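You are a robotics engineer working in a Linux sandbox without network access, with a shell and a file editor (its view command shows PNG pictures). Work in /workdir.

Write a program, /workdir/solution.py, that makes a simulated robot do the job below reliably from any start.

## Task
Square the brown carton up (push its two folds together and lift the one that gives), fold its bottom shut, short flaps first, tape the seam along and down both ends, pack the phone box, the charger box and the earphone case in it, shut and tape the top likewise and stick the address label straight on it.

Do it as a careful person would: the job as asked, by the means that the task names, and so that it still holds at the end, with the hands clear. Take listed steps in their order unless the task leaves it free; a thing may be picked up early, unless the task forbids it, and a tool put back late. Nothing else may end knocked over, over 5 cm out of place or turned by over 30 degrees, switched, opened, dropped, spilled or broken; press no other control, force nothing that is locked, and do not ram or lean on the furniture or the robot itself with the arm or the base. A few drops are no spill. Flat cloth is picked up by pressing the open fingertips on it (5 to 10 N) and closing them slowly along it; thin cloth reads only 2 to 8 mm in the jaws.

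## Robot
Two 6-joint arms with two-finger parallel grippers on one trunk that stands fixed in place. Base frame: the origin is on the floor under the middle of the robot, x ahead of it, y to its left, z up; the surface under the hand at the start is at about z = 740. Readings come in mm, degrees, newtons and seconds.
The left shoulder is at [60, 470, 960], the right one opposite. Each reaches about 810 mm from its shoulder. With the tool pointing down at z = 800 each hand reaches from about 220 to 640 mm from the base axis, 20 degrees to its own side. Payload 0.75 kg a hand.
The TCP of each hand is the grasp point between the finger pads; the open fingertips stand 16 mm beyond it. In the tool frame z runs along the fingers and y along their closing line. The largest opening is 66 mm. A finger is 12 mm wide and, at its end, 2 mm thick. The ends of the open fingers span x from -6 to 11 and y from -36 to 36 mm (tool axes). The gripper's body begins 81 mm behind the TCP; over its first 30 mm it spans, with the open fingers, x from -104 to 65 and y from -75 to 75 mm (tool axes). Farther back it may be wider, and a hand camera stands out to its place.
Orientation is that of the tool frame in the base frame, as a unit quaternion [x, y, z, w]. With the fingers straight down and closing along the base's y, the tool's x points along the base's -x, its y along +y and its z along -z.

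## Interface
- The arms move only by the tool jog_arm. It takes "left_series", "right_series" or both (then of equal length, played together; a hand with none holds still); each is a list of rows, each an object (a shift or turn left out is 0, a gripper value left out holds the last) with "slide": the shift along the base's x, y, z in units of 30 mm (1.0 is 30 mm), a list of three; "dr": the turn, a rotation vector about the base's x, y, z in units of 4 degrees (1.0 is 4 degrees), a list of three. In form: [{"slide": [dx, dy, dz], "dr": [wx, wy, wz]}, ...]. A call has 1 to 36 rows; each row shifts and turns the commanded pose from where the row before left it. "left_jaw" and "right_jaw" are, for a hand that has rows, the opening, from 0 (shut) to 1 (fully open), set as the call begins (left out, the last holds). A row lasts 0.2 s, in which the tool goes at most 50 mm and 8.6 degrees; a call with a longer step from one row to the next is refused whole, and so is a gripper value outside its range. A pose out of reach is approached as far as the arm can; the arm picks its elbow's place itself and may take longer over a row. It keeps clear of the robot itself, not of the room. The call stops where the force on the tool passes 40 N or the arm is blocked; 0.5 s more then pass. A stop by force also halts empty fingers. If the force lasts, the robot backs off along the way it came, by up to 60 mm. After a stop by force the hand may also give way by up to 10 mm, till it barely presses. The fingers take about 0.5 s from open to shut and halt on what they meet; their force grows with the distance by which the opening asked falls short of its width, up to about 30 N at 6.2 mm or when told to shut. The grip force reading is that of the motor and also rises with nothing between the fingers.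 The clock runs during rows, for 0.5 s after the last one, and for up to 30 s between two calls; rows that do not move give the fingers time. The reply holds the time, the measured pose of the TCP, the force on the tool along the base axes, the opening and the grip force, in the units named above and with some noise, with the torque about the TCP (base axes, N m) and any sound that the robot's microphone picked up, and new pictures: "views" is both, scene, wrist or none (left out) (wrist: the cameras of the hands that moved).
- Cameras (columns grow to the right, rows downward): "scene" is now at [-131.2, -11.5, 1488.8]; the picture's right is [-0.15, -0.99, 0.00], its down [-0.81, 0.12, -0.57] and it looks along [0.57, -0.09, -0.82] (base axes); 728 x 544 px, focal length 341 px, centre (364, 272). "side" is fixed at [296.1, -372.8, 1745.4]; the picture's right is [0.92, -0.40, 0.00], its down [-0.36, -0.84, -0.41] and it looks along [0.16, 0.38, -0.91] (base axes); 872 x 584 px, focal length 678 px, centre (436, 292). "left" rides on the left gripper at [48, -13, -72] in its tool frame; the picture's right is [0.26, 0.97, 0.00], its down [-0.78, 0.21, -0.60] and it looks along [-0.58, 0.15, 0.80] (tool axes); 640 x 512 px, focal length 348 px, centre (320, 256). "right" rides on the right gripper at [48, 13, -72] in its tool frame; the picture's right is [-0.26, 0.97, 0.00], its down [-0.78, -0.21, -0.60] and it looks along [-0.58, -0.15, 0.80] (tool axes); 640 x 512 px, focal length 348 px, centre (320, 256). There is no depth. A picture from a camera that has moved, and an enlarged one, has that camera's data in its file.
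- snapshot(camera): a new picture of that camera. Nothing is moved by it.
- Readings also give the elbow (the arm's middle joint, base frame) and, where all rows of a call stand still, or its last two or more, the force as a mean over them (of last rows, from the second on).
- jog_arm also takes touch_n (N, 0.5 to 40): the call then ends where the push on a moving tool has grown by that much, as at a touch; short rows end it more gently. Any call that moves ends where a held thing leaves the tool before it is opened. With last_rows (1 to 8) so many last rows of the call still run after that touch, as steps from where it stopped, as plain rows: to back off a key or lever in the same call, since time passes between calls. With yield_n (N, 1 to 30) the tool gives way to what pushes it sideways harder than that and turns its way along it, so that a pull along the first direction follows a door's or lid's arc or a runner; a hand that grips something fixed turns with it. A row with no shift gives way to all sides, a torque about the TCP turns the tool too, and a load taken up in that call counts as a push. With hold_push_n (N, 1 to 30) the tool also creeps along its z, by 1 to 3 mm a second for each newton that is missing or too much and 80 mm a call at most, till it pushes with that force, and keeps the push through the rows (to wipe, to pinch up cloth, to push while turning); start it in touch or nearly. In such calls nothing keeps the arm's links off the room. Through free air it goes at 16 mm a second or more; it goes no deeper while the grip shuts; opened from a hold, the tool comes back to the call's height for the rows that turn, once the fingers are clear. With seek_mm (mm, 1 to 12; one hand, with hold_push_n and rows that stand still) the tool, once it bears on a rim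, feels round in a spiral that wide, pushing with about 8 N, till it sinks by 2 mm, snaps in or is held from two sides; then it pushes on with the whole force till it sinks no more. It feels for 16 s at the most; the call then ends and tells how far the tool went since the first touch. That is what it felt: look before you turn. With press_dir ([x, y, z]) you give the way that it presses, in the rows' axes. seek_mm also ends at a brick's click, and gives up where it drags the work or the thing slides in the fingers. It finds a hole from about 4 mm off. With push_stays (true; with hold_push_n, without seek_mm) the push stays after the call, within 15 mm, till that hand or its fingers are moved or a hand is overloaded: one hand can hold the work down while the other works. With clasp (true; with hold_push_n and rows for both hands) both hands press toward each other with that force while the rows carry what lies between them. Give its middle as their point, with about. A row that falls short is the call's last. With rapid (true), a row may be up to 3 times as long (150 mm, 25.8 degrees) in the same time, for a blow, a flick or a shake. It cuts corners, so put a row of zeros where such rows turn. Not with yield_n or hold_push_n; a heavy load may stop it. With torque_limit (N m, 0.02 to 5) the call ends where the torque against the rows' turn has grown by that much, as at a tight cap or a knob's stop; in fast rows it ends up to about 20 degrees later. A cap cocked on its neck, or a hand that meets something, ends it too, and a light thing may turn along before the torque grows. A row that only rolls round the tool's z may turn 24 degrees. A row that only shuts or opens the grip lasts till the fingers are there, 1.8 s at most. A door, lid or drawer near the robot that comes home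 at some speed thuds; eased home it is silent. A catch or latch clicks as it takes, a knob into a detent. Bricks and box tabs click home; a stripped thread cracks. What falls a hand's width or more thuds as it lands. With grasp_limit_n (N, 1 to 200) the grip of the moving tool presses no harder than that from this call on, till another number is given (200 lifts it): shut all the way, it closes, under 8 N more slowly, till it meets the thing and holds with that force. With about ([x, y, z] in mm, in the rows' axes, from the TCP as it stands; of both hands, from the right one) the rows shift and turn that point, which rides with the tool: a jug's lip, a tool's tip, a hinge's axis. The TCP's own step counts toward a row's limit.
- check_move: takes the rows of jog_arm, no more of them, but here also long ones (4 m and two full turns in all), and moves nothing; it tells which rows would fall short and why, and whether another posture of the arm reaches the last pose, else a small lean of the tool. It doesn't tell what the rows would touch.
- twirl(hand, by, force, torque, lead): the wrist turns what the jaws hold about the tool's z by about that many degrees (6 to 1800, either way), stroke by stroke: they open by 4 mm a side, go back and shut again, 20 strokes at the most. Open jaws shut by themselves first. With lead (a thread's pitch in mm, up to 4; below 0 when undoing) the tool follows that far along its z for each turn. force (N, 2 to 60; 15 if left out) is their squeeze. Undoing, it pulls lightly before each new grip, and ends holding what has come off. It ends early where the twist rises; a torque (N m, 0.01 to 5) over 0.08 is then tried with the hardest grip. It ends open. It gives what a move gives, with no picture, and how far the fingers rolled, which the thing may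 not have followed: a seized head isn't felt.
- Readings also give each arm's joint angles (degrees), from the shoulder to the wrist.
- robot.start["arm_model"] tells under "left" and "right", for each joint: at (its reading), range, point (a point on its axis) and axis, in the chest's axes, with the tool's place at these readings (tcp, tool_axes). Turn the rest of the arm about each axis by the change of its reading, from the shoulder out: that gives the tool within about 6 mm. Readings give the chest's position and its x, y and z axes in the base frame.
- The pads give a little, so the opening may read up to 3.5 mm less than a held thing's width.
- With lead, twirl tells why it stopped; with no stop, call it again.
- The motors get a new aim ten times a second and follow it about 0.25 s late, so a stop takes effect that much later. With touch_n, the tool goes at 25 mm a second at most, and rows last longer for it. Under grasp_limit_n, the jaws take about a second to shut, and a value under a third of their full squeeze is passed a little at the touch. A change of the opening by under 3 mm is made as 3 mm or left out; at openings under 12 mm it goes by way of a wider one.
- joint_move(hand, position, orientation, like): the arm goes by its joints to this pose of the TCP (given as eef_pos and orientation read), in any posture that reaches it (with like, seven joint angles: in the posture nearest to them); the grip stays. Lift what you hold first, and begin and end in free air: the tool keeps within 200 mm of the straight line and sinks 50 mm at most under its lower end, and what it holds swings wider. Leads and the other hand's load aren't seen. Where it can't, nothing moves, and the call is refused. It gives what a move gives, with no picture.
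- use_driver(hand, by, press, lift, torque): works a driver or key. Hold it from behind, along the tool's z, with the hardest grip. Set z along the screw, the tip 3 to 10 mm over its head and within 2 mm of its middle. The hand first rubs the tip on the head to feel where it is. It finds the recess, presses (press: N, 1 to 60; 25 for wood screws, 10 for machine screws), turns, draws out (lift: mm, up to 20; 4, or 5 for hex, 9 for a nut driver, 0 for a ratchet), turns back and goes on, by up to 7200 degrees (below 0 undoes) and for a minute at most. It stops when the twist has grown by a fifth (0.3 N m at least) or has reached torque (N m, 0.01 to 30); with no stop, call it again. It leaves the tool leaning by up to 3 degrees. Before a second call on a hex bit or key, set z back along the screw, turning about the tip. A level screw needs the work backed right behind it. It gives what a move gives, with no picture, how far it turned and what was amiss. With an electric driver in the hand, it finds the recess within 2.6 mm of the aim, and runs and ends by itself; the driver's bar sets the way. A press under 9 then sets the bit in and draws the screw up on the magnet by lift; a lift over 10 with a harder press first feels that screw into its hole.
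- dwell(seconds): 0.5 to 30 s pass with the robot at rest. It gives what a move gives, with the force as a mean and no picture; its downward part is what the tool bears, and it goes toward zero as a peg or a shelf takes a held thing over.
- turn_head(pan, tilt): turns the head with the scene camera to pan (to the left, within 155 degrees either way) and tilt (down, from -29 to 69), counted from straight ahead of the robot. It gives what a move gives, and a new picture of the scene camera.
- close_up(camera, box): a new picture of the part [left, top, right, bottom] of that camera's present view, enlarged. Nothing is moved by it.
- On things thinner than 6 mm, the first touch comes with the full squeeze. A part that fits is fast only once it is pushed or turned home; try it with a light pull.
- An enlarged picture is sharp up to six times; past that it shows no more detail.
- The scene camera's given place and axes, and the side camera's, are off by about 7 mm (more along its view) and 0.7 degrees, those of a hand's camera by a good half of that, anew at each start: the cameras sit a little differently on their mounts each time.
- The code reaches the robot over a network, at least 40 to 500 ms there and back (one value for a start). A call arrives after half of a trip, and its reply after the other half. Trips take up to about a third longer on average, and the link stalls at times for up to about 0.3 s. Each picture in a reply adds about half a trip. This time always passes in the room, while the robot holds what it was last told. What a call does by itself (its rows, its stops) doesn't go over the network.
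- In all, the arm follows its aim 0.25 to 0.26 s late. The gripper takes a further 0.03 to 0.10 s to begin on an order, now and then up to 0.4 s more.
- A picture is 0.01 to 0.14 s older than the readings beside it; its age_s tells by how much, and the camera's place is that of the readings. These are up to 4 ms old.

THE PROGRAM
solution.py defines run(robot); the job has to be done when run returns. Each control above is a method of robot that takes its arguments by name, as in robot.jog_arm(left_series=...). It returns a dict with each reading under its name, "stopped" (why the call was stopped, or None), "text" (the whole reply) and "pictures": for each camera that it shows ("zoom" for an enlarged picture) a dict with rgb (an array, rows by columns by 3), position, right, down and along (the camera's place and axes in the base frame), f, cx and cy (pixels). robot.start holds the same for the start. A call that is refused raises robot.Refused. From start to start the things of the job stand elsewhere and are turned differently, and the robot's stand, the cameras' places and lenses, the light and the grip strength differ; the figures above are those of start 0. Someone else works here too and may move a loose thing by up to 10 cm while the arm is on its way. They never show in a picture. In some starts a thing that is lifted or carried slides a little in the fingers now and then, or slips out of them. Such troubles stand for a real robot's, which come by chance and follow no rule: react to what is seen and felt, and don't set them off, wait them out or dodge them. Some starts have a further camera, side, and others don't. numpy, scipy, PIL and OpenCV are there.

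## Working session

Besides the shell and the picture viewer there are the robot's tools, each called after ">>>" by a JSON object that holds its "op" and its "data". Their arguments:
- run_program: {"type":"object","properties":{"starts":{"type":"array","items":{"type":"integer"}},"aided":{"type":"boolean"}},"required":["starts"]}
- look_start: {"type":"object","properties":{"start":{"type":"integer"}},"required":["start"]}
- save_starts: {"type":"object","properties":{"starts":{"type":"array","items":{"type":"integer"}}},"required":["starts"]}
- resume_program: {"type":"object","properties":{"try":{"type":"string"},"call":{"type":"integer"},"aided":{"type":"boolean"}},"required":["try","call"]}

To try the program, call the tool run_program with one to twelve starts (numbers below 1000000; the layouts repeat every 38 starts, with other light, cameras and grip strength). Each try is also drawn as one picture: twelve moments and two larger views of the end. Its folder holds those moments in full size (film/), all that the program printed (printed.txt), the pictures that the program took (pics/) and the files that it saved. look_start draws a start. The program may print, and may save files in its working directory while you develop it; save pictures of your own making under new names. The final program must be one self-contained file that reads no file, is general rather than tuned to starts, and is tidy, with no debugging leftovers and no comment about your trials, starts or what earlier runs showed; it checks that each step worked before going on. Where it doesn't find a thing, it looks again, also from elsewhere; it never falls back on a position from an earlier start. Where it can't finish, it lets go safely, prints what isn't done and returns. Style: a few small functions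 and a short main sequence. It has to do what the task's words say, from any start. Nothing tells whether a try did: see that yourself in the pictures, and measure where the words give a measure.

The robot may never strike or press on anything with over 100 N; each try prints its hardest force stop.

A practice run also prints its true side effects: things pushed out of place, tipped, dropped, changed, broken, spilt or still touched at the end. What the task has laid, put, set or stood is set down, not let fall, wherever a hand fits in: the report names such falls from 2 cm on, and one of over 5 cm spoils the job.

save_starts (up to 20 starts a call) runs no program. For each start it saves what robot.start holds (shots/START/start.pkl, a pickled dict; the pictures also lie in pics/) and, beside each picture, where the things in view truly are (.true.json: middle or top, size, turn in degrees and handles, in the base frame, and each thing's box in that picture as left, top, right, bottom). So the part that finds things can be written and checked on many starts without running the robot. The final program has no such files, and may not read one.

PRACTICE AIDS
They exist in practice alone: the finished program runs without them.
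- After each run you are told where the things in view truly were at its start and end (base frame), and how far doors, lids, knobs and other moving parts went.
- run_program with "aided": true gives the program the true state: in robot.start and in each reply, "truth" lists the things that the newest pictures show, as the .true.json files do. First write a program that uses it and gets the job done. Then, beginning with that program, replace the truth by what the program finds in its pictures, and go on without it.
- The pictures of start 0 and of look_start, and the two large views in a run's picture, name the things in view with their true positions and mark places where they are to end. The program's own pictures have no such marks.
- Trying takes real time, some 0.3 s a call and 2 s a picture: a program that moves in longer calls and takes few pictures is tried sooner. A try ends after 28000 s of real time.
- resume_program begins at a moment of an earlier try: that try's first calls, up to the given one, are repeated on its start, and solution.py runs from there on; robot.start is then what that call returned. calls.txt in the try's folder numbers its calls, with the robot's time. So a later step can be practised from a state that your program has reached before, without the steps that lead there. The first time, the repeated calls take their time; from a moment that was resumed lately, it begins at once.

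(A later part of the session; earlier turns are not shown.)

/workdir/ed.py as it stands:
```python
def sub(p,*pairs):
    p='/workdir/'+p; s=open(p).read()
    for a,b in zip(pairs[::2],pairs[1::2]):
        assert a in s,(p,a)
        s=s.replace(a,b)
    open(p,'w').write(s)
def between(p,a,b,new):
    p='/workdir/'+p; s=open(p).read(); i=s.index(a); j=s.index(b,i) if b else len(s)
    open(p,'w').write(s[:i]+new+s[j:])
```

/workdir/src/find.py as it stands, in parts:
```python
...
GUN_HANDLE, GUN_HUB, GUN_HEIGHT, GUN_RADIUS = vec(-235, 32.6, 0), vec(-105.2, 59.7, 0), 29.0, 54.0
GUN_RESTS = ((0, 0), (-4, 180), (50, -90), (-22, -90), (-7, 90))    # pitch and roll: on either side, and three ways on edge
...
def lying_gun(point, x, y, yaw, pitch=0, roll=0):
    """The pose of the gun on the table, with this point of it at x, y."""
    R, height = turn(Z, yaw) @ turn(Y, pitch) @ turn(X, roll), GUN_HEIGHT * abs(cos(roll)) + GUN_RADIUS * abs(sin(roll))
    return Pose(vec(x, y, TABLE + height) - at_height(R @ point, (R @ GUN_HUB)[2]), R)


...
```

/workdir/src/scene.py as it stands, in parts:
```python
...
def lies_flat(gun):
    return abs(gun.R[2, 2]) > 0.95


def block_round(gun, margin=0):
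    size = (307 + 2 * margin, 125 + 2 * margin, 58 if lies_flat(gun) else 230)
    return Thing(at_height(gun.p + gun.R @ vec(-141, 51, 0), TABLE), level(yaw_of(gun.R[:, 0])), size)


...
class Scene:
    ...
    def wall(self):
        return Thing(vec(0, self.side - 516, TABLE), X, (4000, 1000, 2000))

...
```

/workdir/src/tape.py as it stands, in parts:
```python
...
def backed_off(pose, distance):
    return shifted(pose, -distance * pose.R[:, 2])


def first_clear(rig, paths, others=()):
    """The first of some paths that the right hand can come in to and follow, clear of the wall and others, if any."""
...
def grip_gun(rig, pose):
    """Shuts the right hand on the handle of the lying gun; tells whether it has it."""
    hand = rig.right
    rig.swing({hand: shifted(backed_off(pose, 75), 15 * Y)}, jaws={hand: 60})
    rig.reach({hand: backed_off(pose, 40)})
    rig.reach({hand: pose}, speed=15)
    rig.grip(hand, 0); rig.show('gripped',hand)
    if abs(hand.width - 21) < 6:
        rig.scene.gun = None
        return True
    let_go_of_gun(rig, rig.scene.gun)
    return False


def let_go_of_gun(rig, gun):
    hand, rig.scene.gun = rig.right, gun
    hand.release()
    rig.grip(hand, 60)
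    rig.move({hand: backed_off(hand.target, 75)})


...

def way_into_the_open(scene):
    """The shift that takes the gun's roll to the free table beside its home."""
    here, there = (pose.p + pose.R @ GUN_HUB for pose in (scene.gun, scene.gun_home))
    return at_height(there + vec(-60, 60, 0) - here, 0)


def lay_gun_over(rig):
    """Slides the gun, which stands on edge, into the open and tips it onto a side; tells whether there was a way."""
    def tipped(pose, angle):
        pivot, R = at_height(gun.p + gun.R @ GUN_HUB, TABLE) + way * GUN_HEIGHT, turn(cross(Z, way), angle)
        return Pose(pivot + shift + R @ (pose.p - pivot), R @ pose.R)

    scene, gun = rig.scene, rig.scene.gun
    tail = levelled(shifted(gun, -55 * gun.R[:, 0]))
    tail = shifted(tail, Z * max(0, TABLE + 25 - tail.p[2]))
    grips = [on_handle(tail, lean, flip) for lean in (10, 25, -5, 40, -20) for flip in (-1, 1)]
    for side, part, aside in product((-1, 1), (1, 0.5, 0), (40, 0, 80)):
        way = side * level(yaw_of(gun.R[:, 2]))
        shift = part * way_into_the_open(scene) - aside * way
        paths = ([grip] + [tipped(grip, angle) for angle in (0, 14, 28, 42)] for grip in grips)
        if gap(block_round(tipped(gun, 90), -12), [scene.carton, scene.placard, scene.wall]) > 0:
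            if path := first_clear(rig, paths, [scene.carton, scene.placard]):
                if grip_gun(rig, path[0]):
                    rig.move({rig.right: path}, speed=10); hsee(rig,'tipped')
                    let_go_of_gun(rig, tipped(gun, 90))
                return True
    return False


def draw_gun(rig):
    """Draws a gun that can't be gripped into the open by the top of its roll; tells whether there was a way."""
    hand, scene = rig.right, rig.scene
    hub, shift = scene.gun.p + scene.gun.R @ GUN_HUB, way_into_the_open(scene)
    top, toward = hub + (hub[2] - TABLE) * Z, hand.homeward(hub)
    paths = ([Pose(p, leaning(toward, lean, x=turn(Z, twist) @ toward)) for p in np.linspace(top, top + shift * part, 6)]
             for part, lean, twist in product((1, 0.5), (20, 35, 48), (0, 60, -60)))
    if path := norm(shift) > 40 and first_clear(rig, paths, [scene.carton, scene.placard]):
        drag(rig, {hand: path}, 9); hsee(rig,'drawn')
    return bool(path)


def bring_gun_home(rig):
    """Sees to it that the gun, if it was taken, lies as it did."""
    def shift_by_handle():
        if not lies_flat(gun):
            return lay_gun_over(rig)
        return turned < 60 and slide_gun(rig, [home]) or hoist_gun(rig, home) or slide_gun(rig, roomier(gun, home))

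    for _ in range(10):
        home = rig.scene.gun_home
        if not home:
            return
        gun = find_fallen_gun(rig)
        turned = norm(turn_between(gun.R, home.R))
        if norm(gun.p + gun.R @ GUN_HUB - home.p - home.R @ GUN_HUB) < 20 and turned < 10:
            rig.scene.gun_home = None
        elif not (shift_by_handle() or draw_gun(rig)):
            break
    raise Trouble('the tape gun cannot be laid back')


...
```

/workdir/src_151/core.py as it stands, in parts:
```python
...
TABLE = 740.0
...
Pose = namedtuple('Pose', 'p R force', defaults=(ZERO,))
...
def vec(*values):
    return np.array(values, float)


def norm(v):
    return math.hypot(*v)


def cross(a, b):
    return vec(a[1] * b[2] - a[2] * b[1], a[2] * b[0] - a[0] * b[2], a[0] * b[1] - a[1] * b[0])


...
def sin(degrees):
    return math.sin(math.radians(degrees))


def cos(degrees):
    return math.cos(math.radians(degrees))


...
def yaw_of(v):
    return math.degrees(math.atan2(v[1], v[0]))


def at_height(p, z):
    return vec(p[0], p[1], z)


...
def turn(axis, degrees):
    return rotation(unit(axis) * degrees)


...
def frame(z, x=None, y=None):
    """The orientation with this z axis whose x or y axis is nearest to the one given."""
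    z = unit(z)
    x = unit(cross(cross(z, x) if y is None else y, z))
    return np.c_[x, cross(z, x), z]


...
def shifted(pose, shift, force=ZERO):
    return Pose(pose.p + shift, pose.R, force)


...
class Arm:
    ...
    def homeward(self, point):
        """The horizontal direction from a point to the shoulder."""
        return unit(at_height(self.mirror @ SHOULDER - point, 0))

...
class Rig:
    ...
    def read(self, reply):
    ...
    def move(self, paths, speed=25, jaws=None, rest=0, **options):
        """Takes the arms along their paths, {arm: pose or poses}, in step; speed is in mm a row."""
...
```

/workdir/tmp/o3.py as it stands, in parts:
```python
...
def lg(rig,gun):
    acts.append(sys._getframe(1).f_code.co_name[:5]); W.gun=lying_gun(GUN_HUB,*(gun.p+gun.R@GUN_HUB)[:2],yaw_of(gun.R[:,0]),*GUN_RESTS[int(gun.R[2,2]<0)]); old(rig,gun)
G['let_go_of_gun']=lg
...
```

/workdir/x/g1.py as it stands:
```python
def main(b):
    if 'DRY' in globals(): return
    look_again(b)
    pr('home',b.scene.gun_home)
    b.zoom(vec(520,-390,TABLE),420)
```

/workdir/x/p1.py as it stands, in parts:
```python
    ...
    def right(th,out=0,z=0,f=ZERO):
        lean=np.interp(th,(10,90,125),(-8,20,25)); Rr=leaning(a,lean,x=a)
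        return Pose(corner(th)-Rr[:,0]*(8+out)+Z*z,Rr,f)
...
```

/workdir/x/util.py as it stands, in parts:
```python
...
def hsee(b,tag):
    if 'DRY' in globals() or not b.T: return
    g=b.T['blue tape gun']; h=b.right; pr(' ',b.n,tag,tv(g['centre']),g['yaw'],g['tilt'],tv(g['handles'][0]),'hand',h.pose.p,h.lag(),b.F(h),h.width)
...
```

```bash
cd /workdir && cat > tmp/e.py <<'EOF'
from ed import *
sub('src/tape.py','''        paths = ([grip] + [tipped(grip, angle) for angle in (0, 14, 28, 42)] for grip in grips)
''','''        paths = ([grip, *(tipped(grip, angle) for angle in (0, 14, 28, 42)), backed_off(tipped(grip, 42), 75)] for grip in grips)
''','''                    rig.move({rig.right: path}, speed=10); hsee(rig,'tipped')''','''                    rig.move({rig.right: path[:-1]}, speed=10); hsee(rig,'tipped')''')
EOF
PYTHONPATH=. python3 tmp/e.py; timeout 550 python3 tmp/o3.py 40 > tmp/o3.txt; grep -c True tmp/o3.txt; grep -v "^   True" tmp/o3.txt | cut -c1-150;  ./mk.py 152_190:284 x/g1.py
```

```text
114
190 back 728.0 side -644.0 edge 242.0 home [ 560.9 -446.9  769. ]
True ['draw', 'lay_g', 'hoist', 'slide'] 0
   False [519 -218 -128 -7 90] ['tape gun cannot be laid backbring_gun_home:2161'] 0 [[519 -218 794] -128 0]
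   False [626 -459 -103 50 -90] ['draw', 'tape gun cannot be laid backbring_gun_home:2161'] 0 [[501 -387 794] -103 0]
   False [447 -255 -135 50 -90] ['tape gun cannot be laid backbring_gun_home:2161'] 0 [[447 -255 794] -135 0]
   False [479 -209 45 50 -90] ['tape gun cannot be laid backbring_gun_home:2161'] 0 [[479 -209 794] 45 0]
   False [597 -401 -105 -7 90] ['draw', 'tape gun cannot be laid backbring_gun_home:2161'] 0 [[501 -387 794] -105 0]
196 back 632.0 side -632.0 edge 234.0 home [ 460.1 -437.1  769. ]
True ['lay_g', 'slide', 'slide'] 0
   False [447 -255 -135 50 -90] ['tape gun cannot be laid backbring_gun_home:2161'] 0 [[447 -255 794] -135 0]
   False [479 -209 45 50 -90] ['tape gun cannot be laid backbring_gun_home:2161'] 0 [[479 -209 794] 45 0]
   False [588 -418 -76 -7 90] ['draw', 'tape gun cannot be laid backbring_gun_home:2161'] 0 [[400 -377 794] -76 0]
204 back 700.0 side -692.0 edge 278.0 home [ 608.  -503.7  769. ]
True ['draw', 'hoist', 'slide'] 0
   False [572 -229 118 -22 -90] ['draw', 'tape gun cannot be laid backbring_gun_home:2161'] 0 [[548 -444 794] 118 0]
dry 25 ok 284
runs/152_start190 284
```

>>> {"op": "resume_program", "data": {"try": "152_start190", "call": 284, "aided": true}}

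```text
start 190: the program ran to its end; ended at 1023 s after 95 calls; force stops 0; side effects: none; picture: runs/154_start190/film.png
truly, at the start (base frame, mm): phone box middle [328.0, 123.0, 757.0], turned -90.0 degrees; brown carton inside top [450.0, -99.0, 818.0], turned -128.0 degrees; charger box middle [413.0, 190.0, 757.0], turned -1.0 degrees; earphone case middle [442.0, 81.0, 752.0], turned -47.0 degrees; address label middle [587.0, 176.0, 815.0], turned -54.0 degrees; brown carton back bottom flap middle [323.0, -190.0, 751.0], turned to 0.0 degrees (shut 90.0, open 0.0); brown carton front bottom flap middle [415.0, -72.0, 742.0], turned to 0.0 degrees (shut 90.0, open 0.0); brown carton left bottom flap middle [440.0, -47.0, 748.0], turned to 0.0 degrees (shut 90.0, open 0.0); brown carton back wall middle [391.0, -243.0, 751.0], turned to 178.0 degrees (shut 90.0, open 0.0); brown carton left wall middle [505.0, -98.0, 748.0], turned to 2.0 degrees (shut 90.0, open 0.0); label feeder middle [608.0, 192.0, 777.0], turned -54.0 degrees; brown carton back top flap middle [459.0, -296.0, 751.0], turned to 0.0 degrees (shut 90.0, open 0.0); yellow test lead middle [325.0, 386.0, 743.0]; white test lead middle [430.0, 389.0, 742.0]; brown carton front top flap middle [551.0, -178.0, 742.0], turned to 0.0 degrees (shut 90.0, open 0.0); brown carton left top flap middle [570.0, -148.0, 748.0], turned to 0.0 degrees (shut 90.0, open 0.0)
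truly, at the end (base frame, mm): brown carton middle [420.0, -55.0, 864.0], turned 136.0 degrees; phone box middle [301.0, 158.0, 757.0], turned -90.0 degrees; brown carton inside top [367.0, -111.0, 906.0], turned 136.0 degrees; charger box middle [413.0, 190.0, 757.0], turned -1.0 degrees; earphone case middle [443.0, 78.0, 752.0], turned 92.0 degrees; address label middle [587.0, 176.0, 815.0], turned -54.0 degrees; brown carton left wall middle [446.0, -186.0, 864.0], turned to 87.4 degrees (shut 90.0, open 0.0); brown carton left bottom flap middle [420.0, -158.0, 907.0], turned to 92.1 degrees (shut 90.0, open 0.0); brown carton left top flap middle [446.0, -186.0, 782.0], turned to -1.0 degrees (shut 90.0, open 0.0); blue tape gun middle [700.0, -480.0, 789.0], turned 127.0 degrees; brown carton back bottom flap middle [331.0, -140.0, 935.0], turned to 53.4 degrees (shut 90.0, open 0.0); brown carton back wall middle [310.0, -162.0, 864.0], turned to 92.6 degrees (shut 90.0, open 0.0); brown carton front bottom flap middle [399.0, -78.0, 935.0], turned to 53.2 degrees (shut 90.0, open 0.0); yellow banana plug middle [303.0, 533.0, 746.0], turned 0.0 degrees; yellow banana plug middle [347.0, 533.0, 746.0], turned 0.0 degrees; brown carton back top flap middle [311.0, -161.0, 778.0], turned to 2.0 degrees (shut 90.0, open 0.0)
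truly, parts that move: brown carton back bottom flap turns from 90 (shut) to 0 (open) degrees: 0 at the start, 0 to 53.4 on the way, 53.4 at the end; brown carton front bottom flap turns from 90 (shut) to 0 (open) degrees: 0 at the start, 0 to 53.2 on the way, 53.2 at the end; brown carton left bottom flap turns from 90 (shut) to 0 (open) degrees: 0 at the start, 0 to 92.1 on the way, 92.1 at the end; brown carton back wall turns from 90 (shut) to 0 (open) degrees: 178 at the start, 92.6 to 178 on the way, 92.6 at the end; brown carton left wall turns from 90 (shut) to 0 (open) degrees: 2 at the start, 2 to 87.4 on the way, 87.4 at the end; brown carton back top flap turns from 90 (shut) to 0 (open) degrees: 0 at the start, 0 to 2 on the way, 2 at the end; brown carton front top flap turns from 90 (shut) to 0 (open) degrees: 0 at the start, -0.7 to 0 on the way, -0.7 at the end; brown carton left top flap turns from 90 (shut) to 0 (open) degrees: 0 at the start, -1 to 0 on the way, -1 at the end
285 box [367 -119] 135 -3 [95 52 94 54] 51 e [-7 -2] -1 th 87 [0 -2 2 1]
286 fallen [729 -513 771] 132 0 [740 -495 772] 134 90
  294 drawn [680 -438 789] 135 90 [747 -504 772] hand [501 -387 952] [-1 0 -4] [1 0 -6] 0
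296 fallen [735 -523 772] 134 0 [747 -504 772] 135 90
  303 drawn [689 -435 789] 139 90 [759 -496 772] hand [502 -387 952] [-1 0 -4] [2 0 -5] 0
305 fallen [748 -515 772] 137 0 [759 -496 772] 139 90
  313 drawn [687 -440 789] 137 90 [756 -503 772] hand [500 -384 952] [1 -3 -3] [1 0 -5] 0
315 fallen [745 -522 772] 136 0 [756 -503 772] 137 90
  323 drawn [691 -442 789] 137 90 [759 -506 772] hand [502 -384 952] [-1 -3 -3] [2 1 -6] 0
325 fallen [748 -525 772] 136 0 [759 -506 772] 137 90
  333 drawn [709 -447 789] 139 90 [780 -508 772] hand [500 -387 950] [1 1 -1] [2 0 -6] 0
335 fallen [769 -527 772] 138 0 [780 -508 772] 139 90
  343 drawn [710 -453 789] 138 90 [780 -515 772] hand [503 -386 954] [-2 -1 -6] [2 1 -5] 0
345 fallen [769 -535 772] 137 0 [780 -515 772] 138 90
  352 drawn [703 -460 789] 132 90 [766 -530 772] hand [499 -387 953] [1 0 -5] [1 1 -5] 0
354 fallen [754 -550 772] 131 0 [766 -530 772] 132 90
  361 drawn [707 -468 789] 136 90 [774 -532 772] hand [502 -385 953] [-1 -2 -5] [1 0 -4] 0
363 fallen [763 -552 772] 135 0 [774 -532 772] 136 90
  370 drawn [704 -475 789] 130 90 [764 -547 772] hand [501 -385 950] [-1 -2 -2] [2 1 -6] 0
372 fallen [751 -566 772] 128 0 [764 -547 772] 130 90
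  379 drawn [700 -480 789] 127 90 [756 -555 772] hand [504 -380 956] [-3 -7 -8] [2 0 -5] 0
FAIL 379 Trouble('the tape gun cannot be laid back') bring_gun_home:2161 < look_again:2517
  379 end l [281 519 1063] lag [-1 1 -3] [0 0 0] 66 r [504 -380 956] lag [-3 -7 -8] [2 0 -5] 0
```

```bash
cd /workdir && grep gauge runs/152_start19*/log.txt; cat > tmp/e.py <<'EOF'
from ed import *
between('src/tape.py','def way_into_the_open(scene):','def lay_gun_over(','''def way_into_the_open(scene):
    """The shift that takes the gun to the free table between the carton and the wall."""
    return vec(scene.edge + 190, min(scene.side + 240, -390), TABLE) - block_round(scene.gun).centre


''')
between('src/tape.py','def draw_gun(rig):','def bring_gun_home(','''def on_roller(gun, toward):
    """The ways for the fingertips to get round the gun's roller, clear of the blade, with the hand tipped about that way."""
    for lean, swing, flip in product((20, 35, 48, 8), (0, 25, -25, 50, -50, 80, -80), (1, -1)):
        z = -Z * cos(lean) - turn(Z, swing) @ toward * sin(lean)
        R = frame(z, y=flip * cross(gun.R[:, 2], z))
        if 15 < yaw_of(R[:, 1] @ gun.R) % 180 < 88:
            yield Pose(at_height(gun.p + 8 * z, max(gun.p[2] + 8 * z[2], TABLE + 10)), R)


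def tow_gun(rig):
    """Tows a gun whose handle can't be got at into the open by its roller; tells whether there was a way."""
    scene, gun, shift = rig.scene, rig.scene.gun, way_into_the_open(rig.scene)
    paths = ([*(shifted(grip, shift * part * s) for s in (0, 0.5, 1)), backed_off(shifted(grip, shift * part), 75)]
             for part in (1, 0.5) for grip in on_roller(gun, rig.right.homeward(gun.p)))
    path = norm(shift) > 30 and first_clear(rig, paths, [scene.carton, scene.placard])
    if path and grip_gun(rig, path[0]):
        rig.move({rig.right: path[:-1]}, speed=10); hsee(rig,'towed')
        let_go_of_gun(rig, shifted(gun, path[-2].p - path[0].p))
    return bool(path)


''')
sub('src/tape.py','draw_gun(rig))','tow_gun(rig))','''"""Shuts the right hand on the handle of the lying gun; tells whether it has it."""''','''"""Shuts the right hand on the gun that lies on the table; tells whether it has it."""''')
s=open('/workdir/tmp/o3.py').read()
s=s.replace("W.gun=lying_gun(GUN_HUB,*(gun.p+gun.R@GUN_HUB)[:2],yaw_of(gun.R[:,0]),*GUN_RESTS[int(gun.R[2,2]<0)]);","W.gun=lying_gun(GUN_HUB,*(gun.p+gun.R@GUN_HUB)[:2],yaw_of(gun.R[:,0]),*GUN_RESTS[int(gun.R[2,2]<0)]) if lies_flat(gun) else gun;")
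open('/workdir/tmp/o3.py','w').write(s)
EOF
PYTHONPATH=. python3 tmp/e.py; timeout 550 python3 tmp/o3.py 40 > tmp/o3.txt; grep -c True tmp/o3.txt; grep -v "^   True" tmp/o3.txt | cut -c1-150;  ./mk.py 152_190:284 x/g1.py
```

```text
runs/152_start190/log.txt:gauge [10 -10 0]
runs/152_start196/log.txt:gauge [6 1 0]
115
190 back 728.0 side -644.0 edge 242.0 home [ 560.9 -446.9  769. ]
True ['tow_g', 'lay_g', 'hoist', 'slide'] 0
   False [519 -218 -128 -7 90] ['tape gun cannot be laid backbring_gun_home:2169'] 0 [[519 -218 794] -128 0]
   False [447 -255 -135 50 -90] ['tape gun cannot be laid backbring_gun_home:2169'] 0 [[447 -255 794] -135 0]
   False [479 -209 45 50 -90] ['tape gun cannot be laid backbring_gun_home:2169'] 0 [[479 -209 794] 45 0]
   False [630 -342 110 50 -90] ['tape gun cannot be laid backbring_gun_home:2169'] 0 [[630 -342 794] 110 0]
196 back 632.0 side -632.0 edge 234.0 home [ 460.1 -437.1  769. ]
True ['lay_g', 'hoist', 'slide'] 0
   False [447 -255 -135 50 -90] ['tape gun cannot be laid backbring_gun_home:2169'] 0 [[447 -255 794] -135 0]
   False [479 -209 45 50 -90] ['tape gun cannot be laid backbring_gun_home:2169'] 0 [[479 -209 794] 45 0]
204 back 700.0 side -692.0 edge 278.0 home [ 608.  -503.7  769. ]
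True ['tow_g', 'hoist', 'slide'] 1
   False [519 -218 -128 -7 90] ['tape gun cannot be laid backbring_gun_home:2169'] 0 [[519 -218 794] -128 0]
   False [630 -342 110 50 -90] ['tape gun cannot be laid backbring_gun_home:2169'] 0 [[630 -342 794] 110 0]
dry 25 ok 284
runs/152_start190 284
```

>>> {"op": "resume_program", "data": {"try": "152_start190", "call": 284, "aided": true}}

```text
start 190: the program ran to its end; ended at 1071 s after 124 calls; force stops 0; side effects: none; picture: runs/155_start190/film.png
truly, at the start (base frame, mm): phone box middle [328.0, 123.0, 757.0], turned -90.0 degrees; brown carton inside top [450.0, -99.0, 818.0], turned -128.0 degrees; charger box middle [413.0, 190.0, 757.0], turned -1.0 degrees; earphone case middle [442.0, 81.0, 752.0], turned -47.0 degrees; address label middle [587.0, 176.0, 815.0], turned -54.0 degrees; brown carton back bottom flap middle [323.0, -190.0, 751.0], turned to 0.0 degrees (shut 90.0, open 0.0); brown carton front bottom flap middle [415.0, -72.0, 742.0], turned to 0.0 degrees (shut 90.0, open 0.0); brown carton left bottom flap middle [440.0, -47.0, 748.0], turned to 0.0 degrees (shut 90.0, open 0.0); brown carton back wall middle [391.0, -243.0, 751.0], turned to 178.0 degrees (shut 90.0, open 0.0); brown carton left wall middle [505.0, -98.0, 748.0], turned to 2.0 degrees (shut 90.0, open 0.0); label feeder middle [608.0, 192.0, 777.0], turned -54.0 degrees; brown carton back top flap middle [459.0, -296.0, 751.0], turned to 0.0 degrees (shut 90.0, open 0.0); yellow test lead middle [325.0, 386.0, 743.0]; white test lead middle [430.0, 389.0, 742.0]; brown carton front top flap middle [551.0, -178.0, 742.0], turned to 0.0 degrees (shut 90.0, open 0.0); brown carton left top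 flap middle [570.0, -148.0, 748.0], turned to 0.0 degrees (shut 90.0, open 0.0)
truly, at the end (base frame, mm): brown carton middle [420.0, -55.0, 864.0], turned 136.0 degrees; phone box middle [301.0, 158.0, 757.0], turned -90.0 degrees; brown carton inside top [367.0, -111.0, 906.0], turned 136.0 degrees; charger box middle [413.0, 190.0, 757.0], turned -1.0 degrees; earphone case middle [443.0, 78.0, 752.0], turned 92.0 degrees; address label middle [587.0, 176.0, 815.0], turned -54.0 degrees; blue tape gun middle [435.0, -398.0, 789.0], turned 127.0 degrees; brown carton left wall middle [446.0, -186.0, 864.0], turned to 87.4 degrees (shut 90.0, open 0.0); brown carton left top flap middle [446.0, -186.0, 782.0], turned to -1.0 degrees (shut 90.0, open 0.0); yellow banana plug middle [303.0, 533.0, 746.0], turned 0.0 degrees; yellow banana plug middle [347.0, 533.0, 746.0], turned 0.0 degrees; brown carton left bottom flap middle [420.0, -158.0, 907.0], turned to 92.1 degrees (shut 90.0, open 0.0); white usb plug middle [408.0, 531.0, 744.0], turned 0.0 degrees; yellow test lead middle [325.0, 386.0, 743.0]; brown carton back wall middle [310.0, -162.0, 864.0], turned to 92.6 degrees (shut 90.0, open 0.0); brown carton back top flap middle [311.0, -161.0, 778.0], turned to 2.0 degrees (shut 90.0, open 0.0)
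truly, parts that move: brown carton back bottom flap turns from 90 (shut) to 0 (open) degrees: 0 at the start, 0 to 53.4 on the way, 53.4 at the end; brown carton front bottom flap turns from 90 (shut) to 0 (open) degrees: 0 at the start, 0 to 53.2 on the way, 53.2 at the end; brown carton left bottom flap turns from 90 (shut) to 0 (open) degrees: 0 at the start, 0 to 92.1 on the way, 92.1 at the end; brown carton back wall turns from 90 (shut) to 0 (open) degrees: 178 at the start, 92.6 to 178 on the way, 92.6 at the end; brown carton left wall turns from 90 (shut) to 0 (open) degrees: 2 at the start, 2 to 87.4 on the way, 87.4 at the end; brown carton back top flap turns from 90 (shut) to 0 (open) degrees: 0 at the start, 0 to 2 on the way, 2 at the end; brown carton front top flap turns from 90 (shut) to 0 (open) degrees: 0 at the start, -0.7 to 0 on the way, -0.7 at the end; brown carton left top flap turns from 90 (shut) to 0 (open) degrees: 0 at the start, -1 to 0 on the way, -1 at the end
285 box [367 -119] 135 -3 [95 52 94 54] 51 e [-7 -2] -1 th 87 [0 -2 2 1]
286 fallen [729 -513 771] 132 0 [740 -495 772] 134 90
  295 gripped r [593 -361 882] lag [-1 0 -1] [12 4 1] 24
  296 towed [442 -394 789] 134 90 [507 -461 772] hand [360 -321 882] [-1 0 -1] [8 3 -1] 24
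300 fallen [498 -472 771] 133 0 [507 -460 772] 134 90
  310 gripped r [500 -474 749] lag [0 -1 1] [-4 0 3] 34
314 fallen [497 -474 771] 133 0 [506 -462 772] 134 90
  322 gripped r [500 -475 749] lag [0 -1 1] [-3 1 2] 34
326 fallen [496 -474 771] 132 0 [505 -462 772] 133 90
  336 gripped r [499 -478 750] lag [-1 1 0] [-8 0 2] 34
340 fallen [494 -475 771] 132 0 [504 -463 772] 133 90
  347 gripped r [496 -478 748] lag [1 0 2] [0 1 3] 34
351 fallen [493 -477 771] 131 0 [501 -465 772] 132 90
  360 gripped r [495 -480 750] lag [0 0 0] [-3 -2 1] 34
364 fallen [491 -478 771] 130 0 [501 -466 772] 131 90
  371 gripped r [493 -481 750] lag [1 0 0] [0 -1 3] 34
375 fallen [489 -479 771] 129 0 [498 -467 772] 130 90
  383 gripped r [491 -481 750] lag [0 -1 -1] [5 0 0] 34
387 fallen [487 -481 771] 128 0 [497 -468 772] 129 90
  394 gripped r [489 -484 749] lag [1 0 1] [0 0 2] 34
398 fallen [485 -483 772] 127 0 [494 -470 772] 128 90
  406 gripped r [486 -485 749] lag [1 -1 1] [9 -1 0] 34
FAIL 408 Trouble('the tape gun cannot be laid back') bring_gun_home:2169 < look_again:2525
  408 end l [281 519 1063] lag [-1 1 -3] [0 1 1] 66 r [495 -496 822] lag [-1 0 2] [1 -1 -5] 60
```

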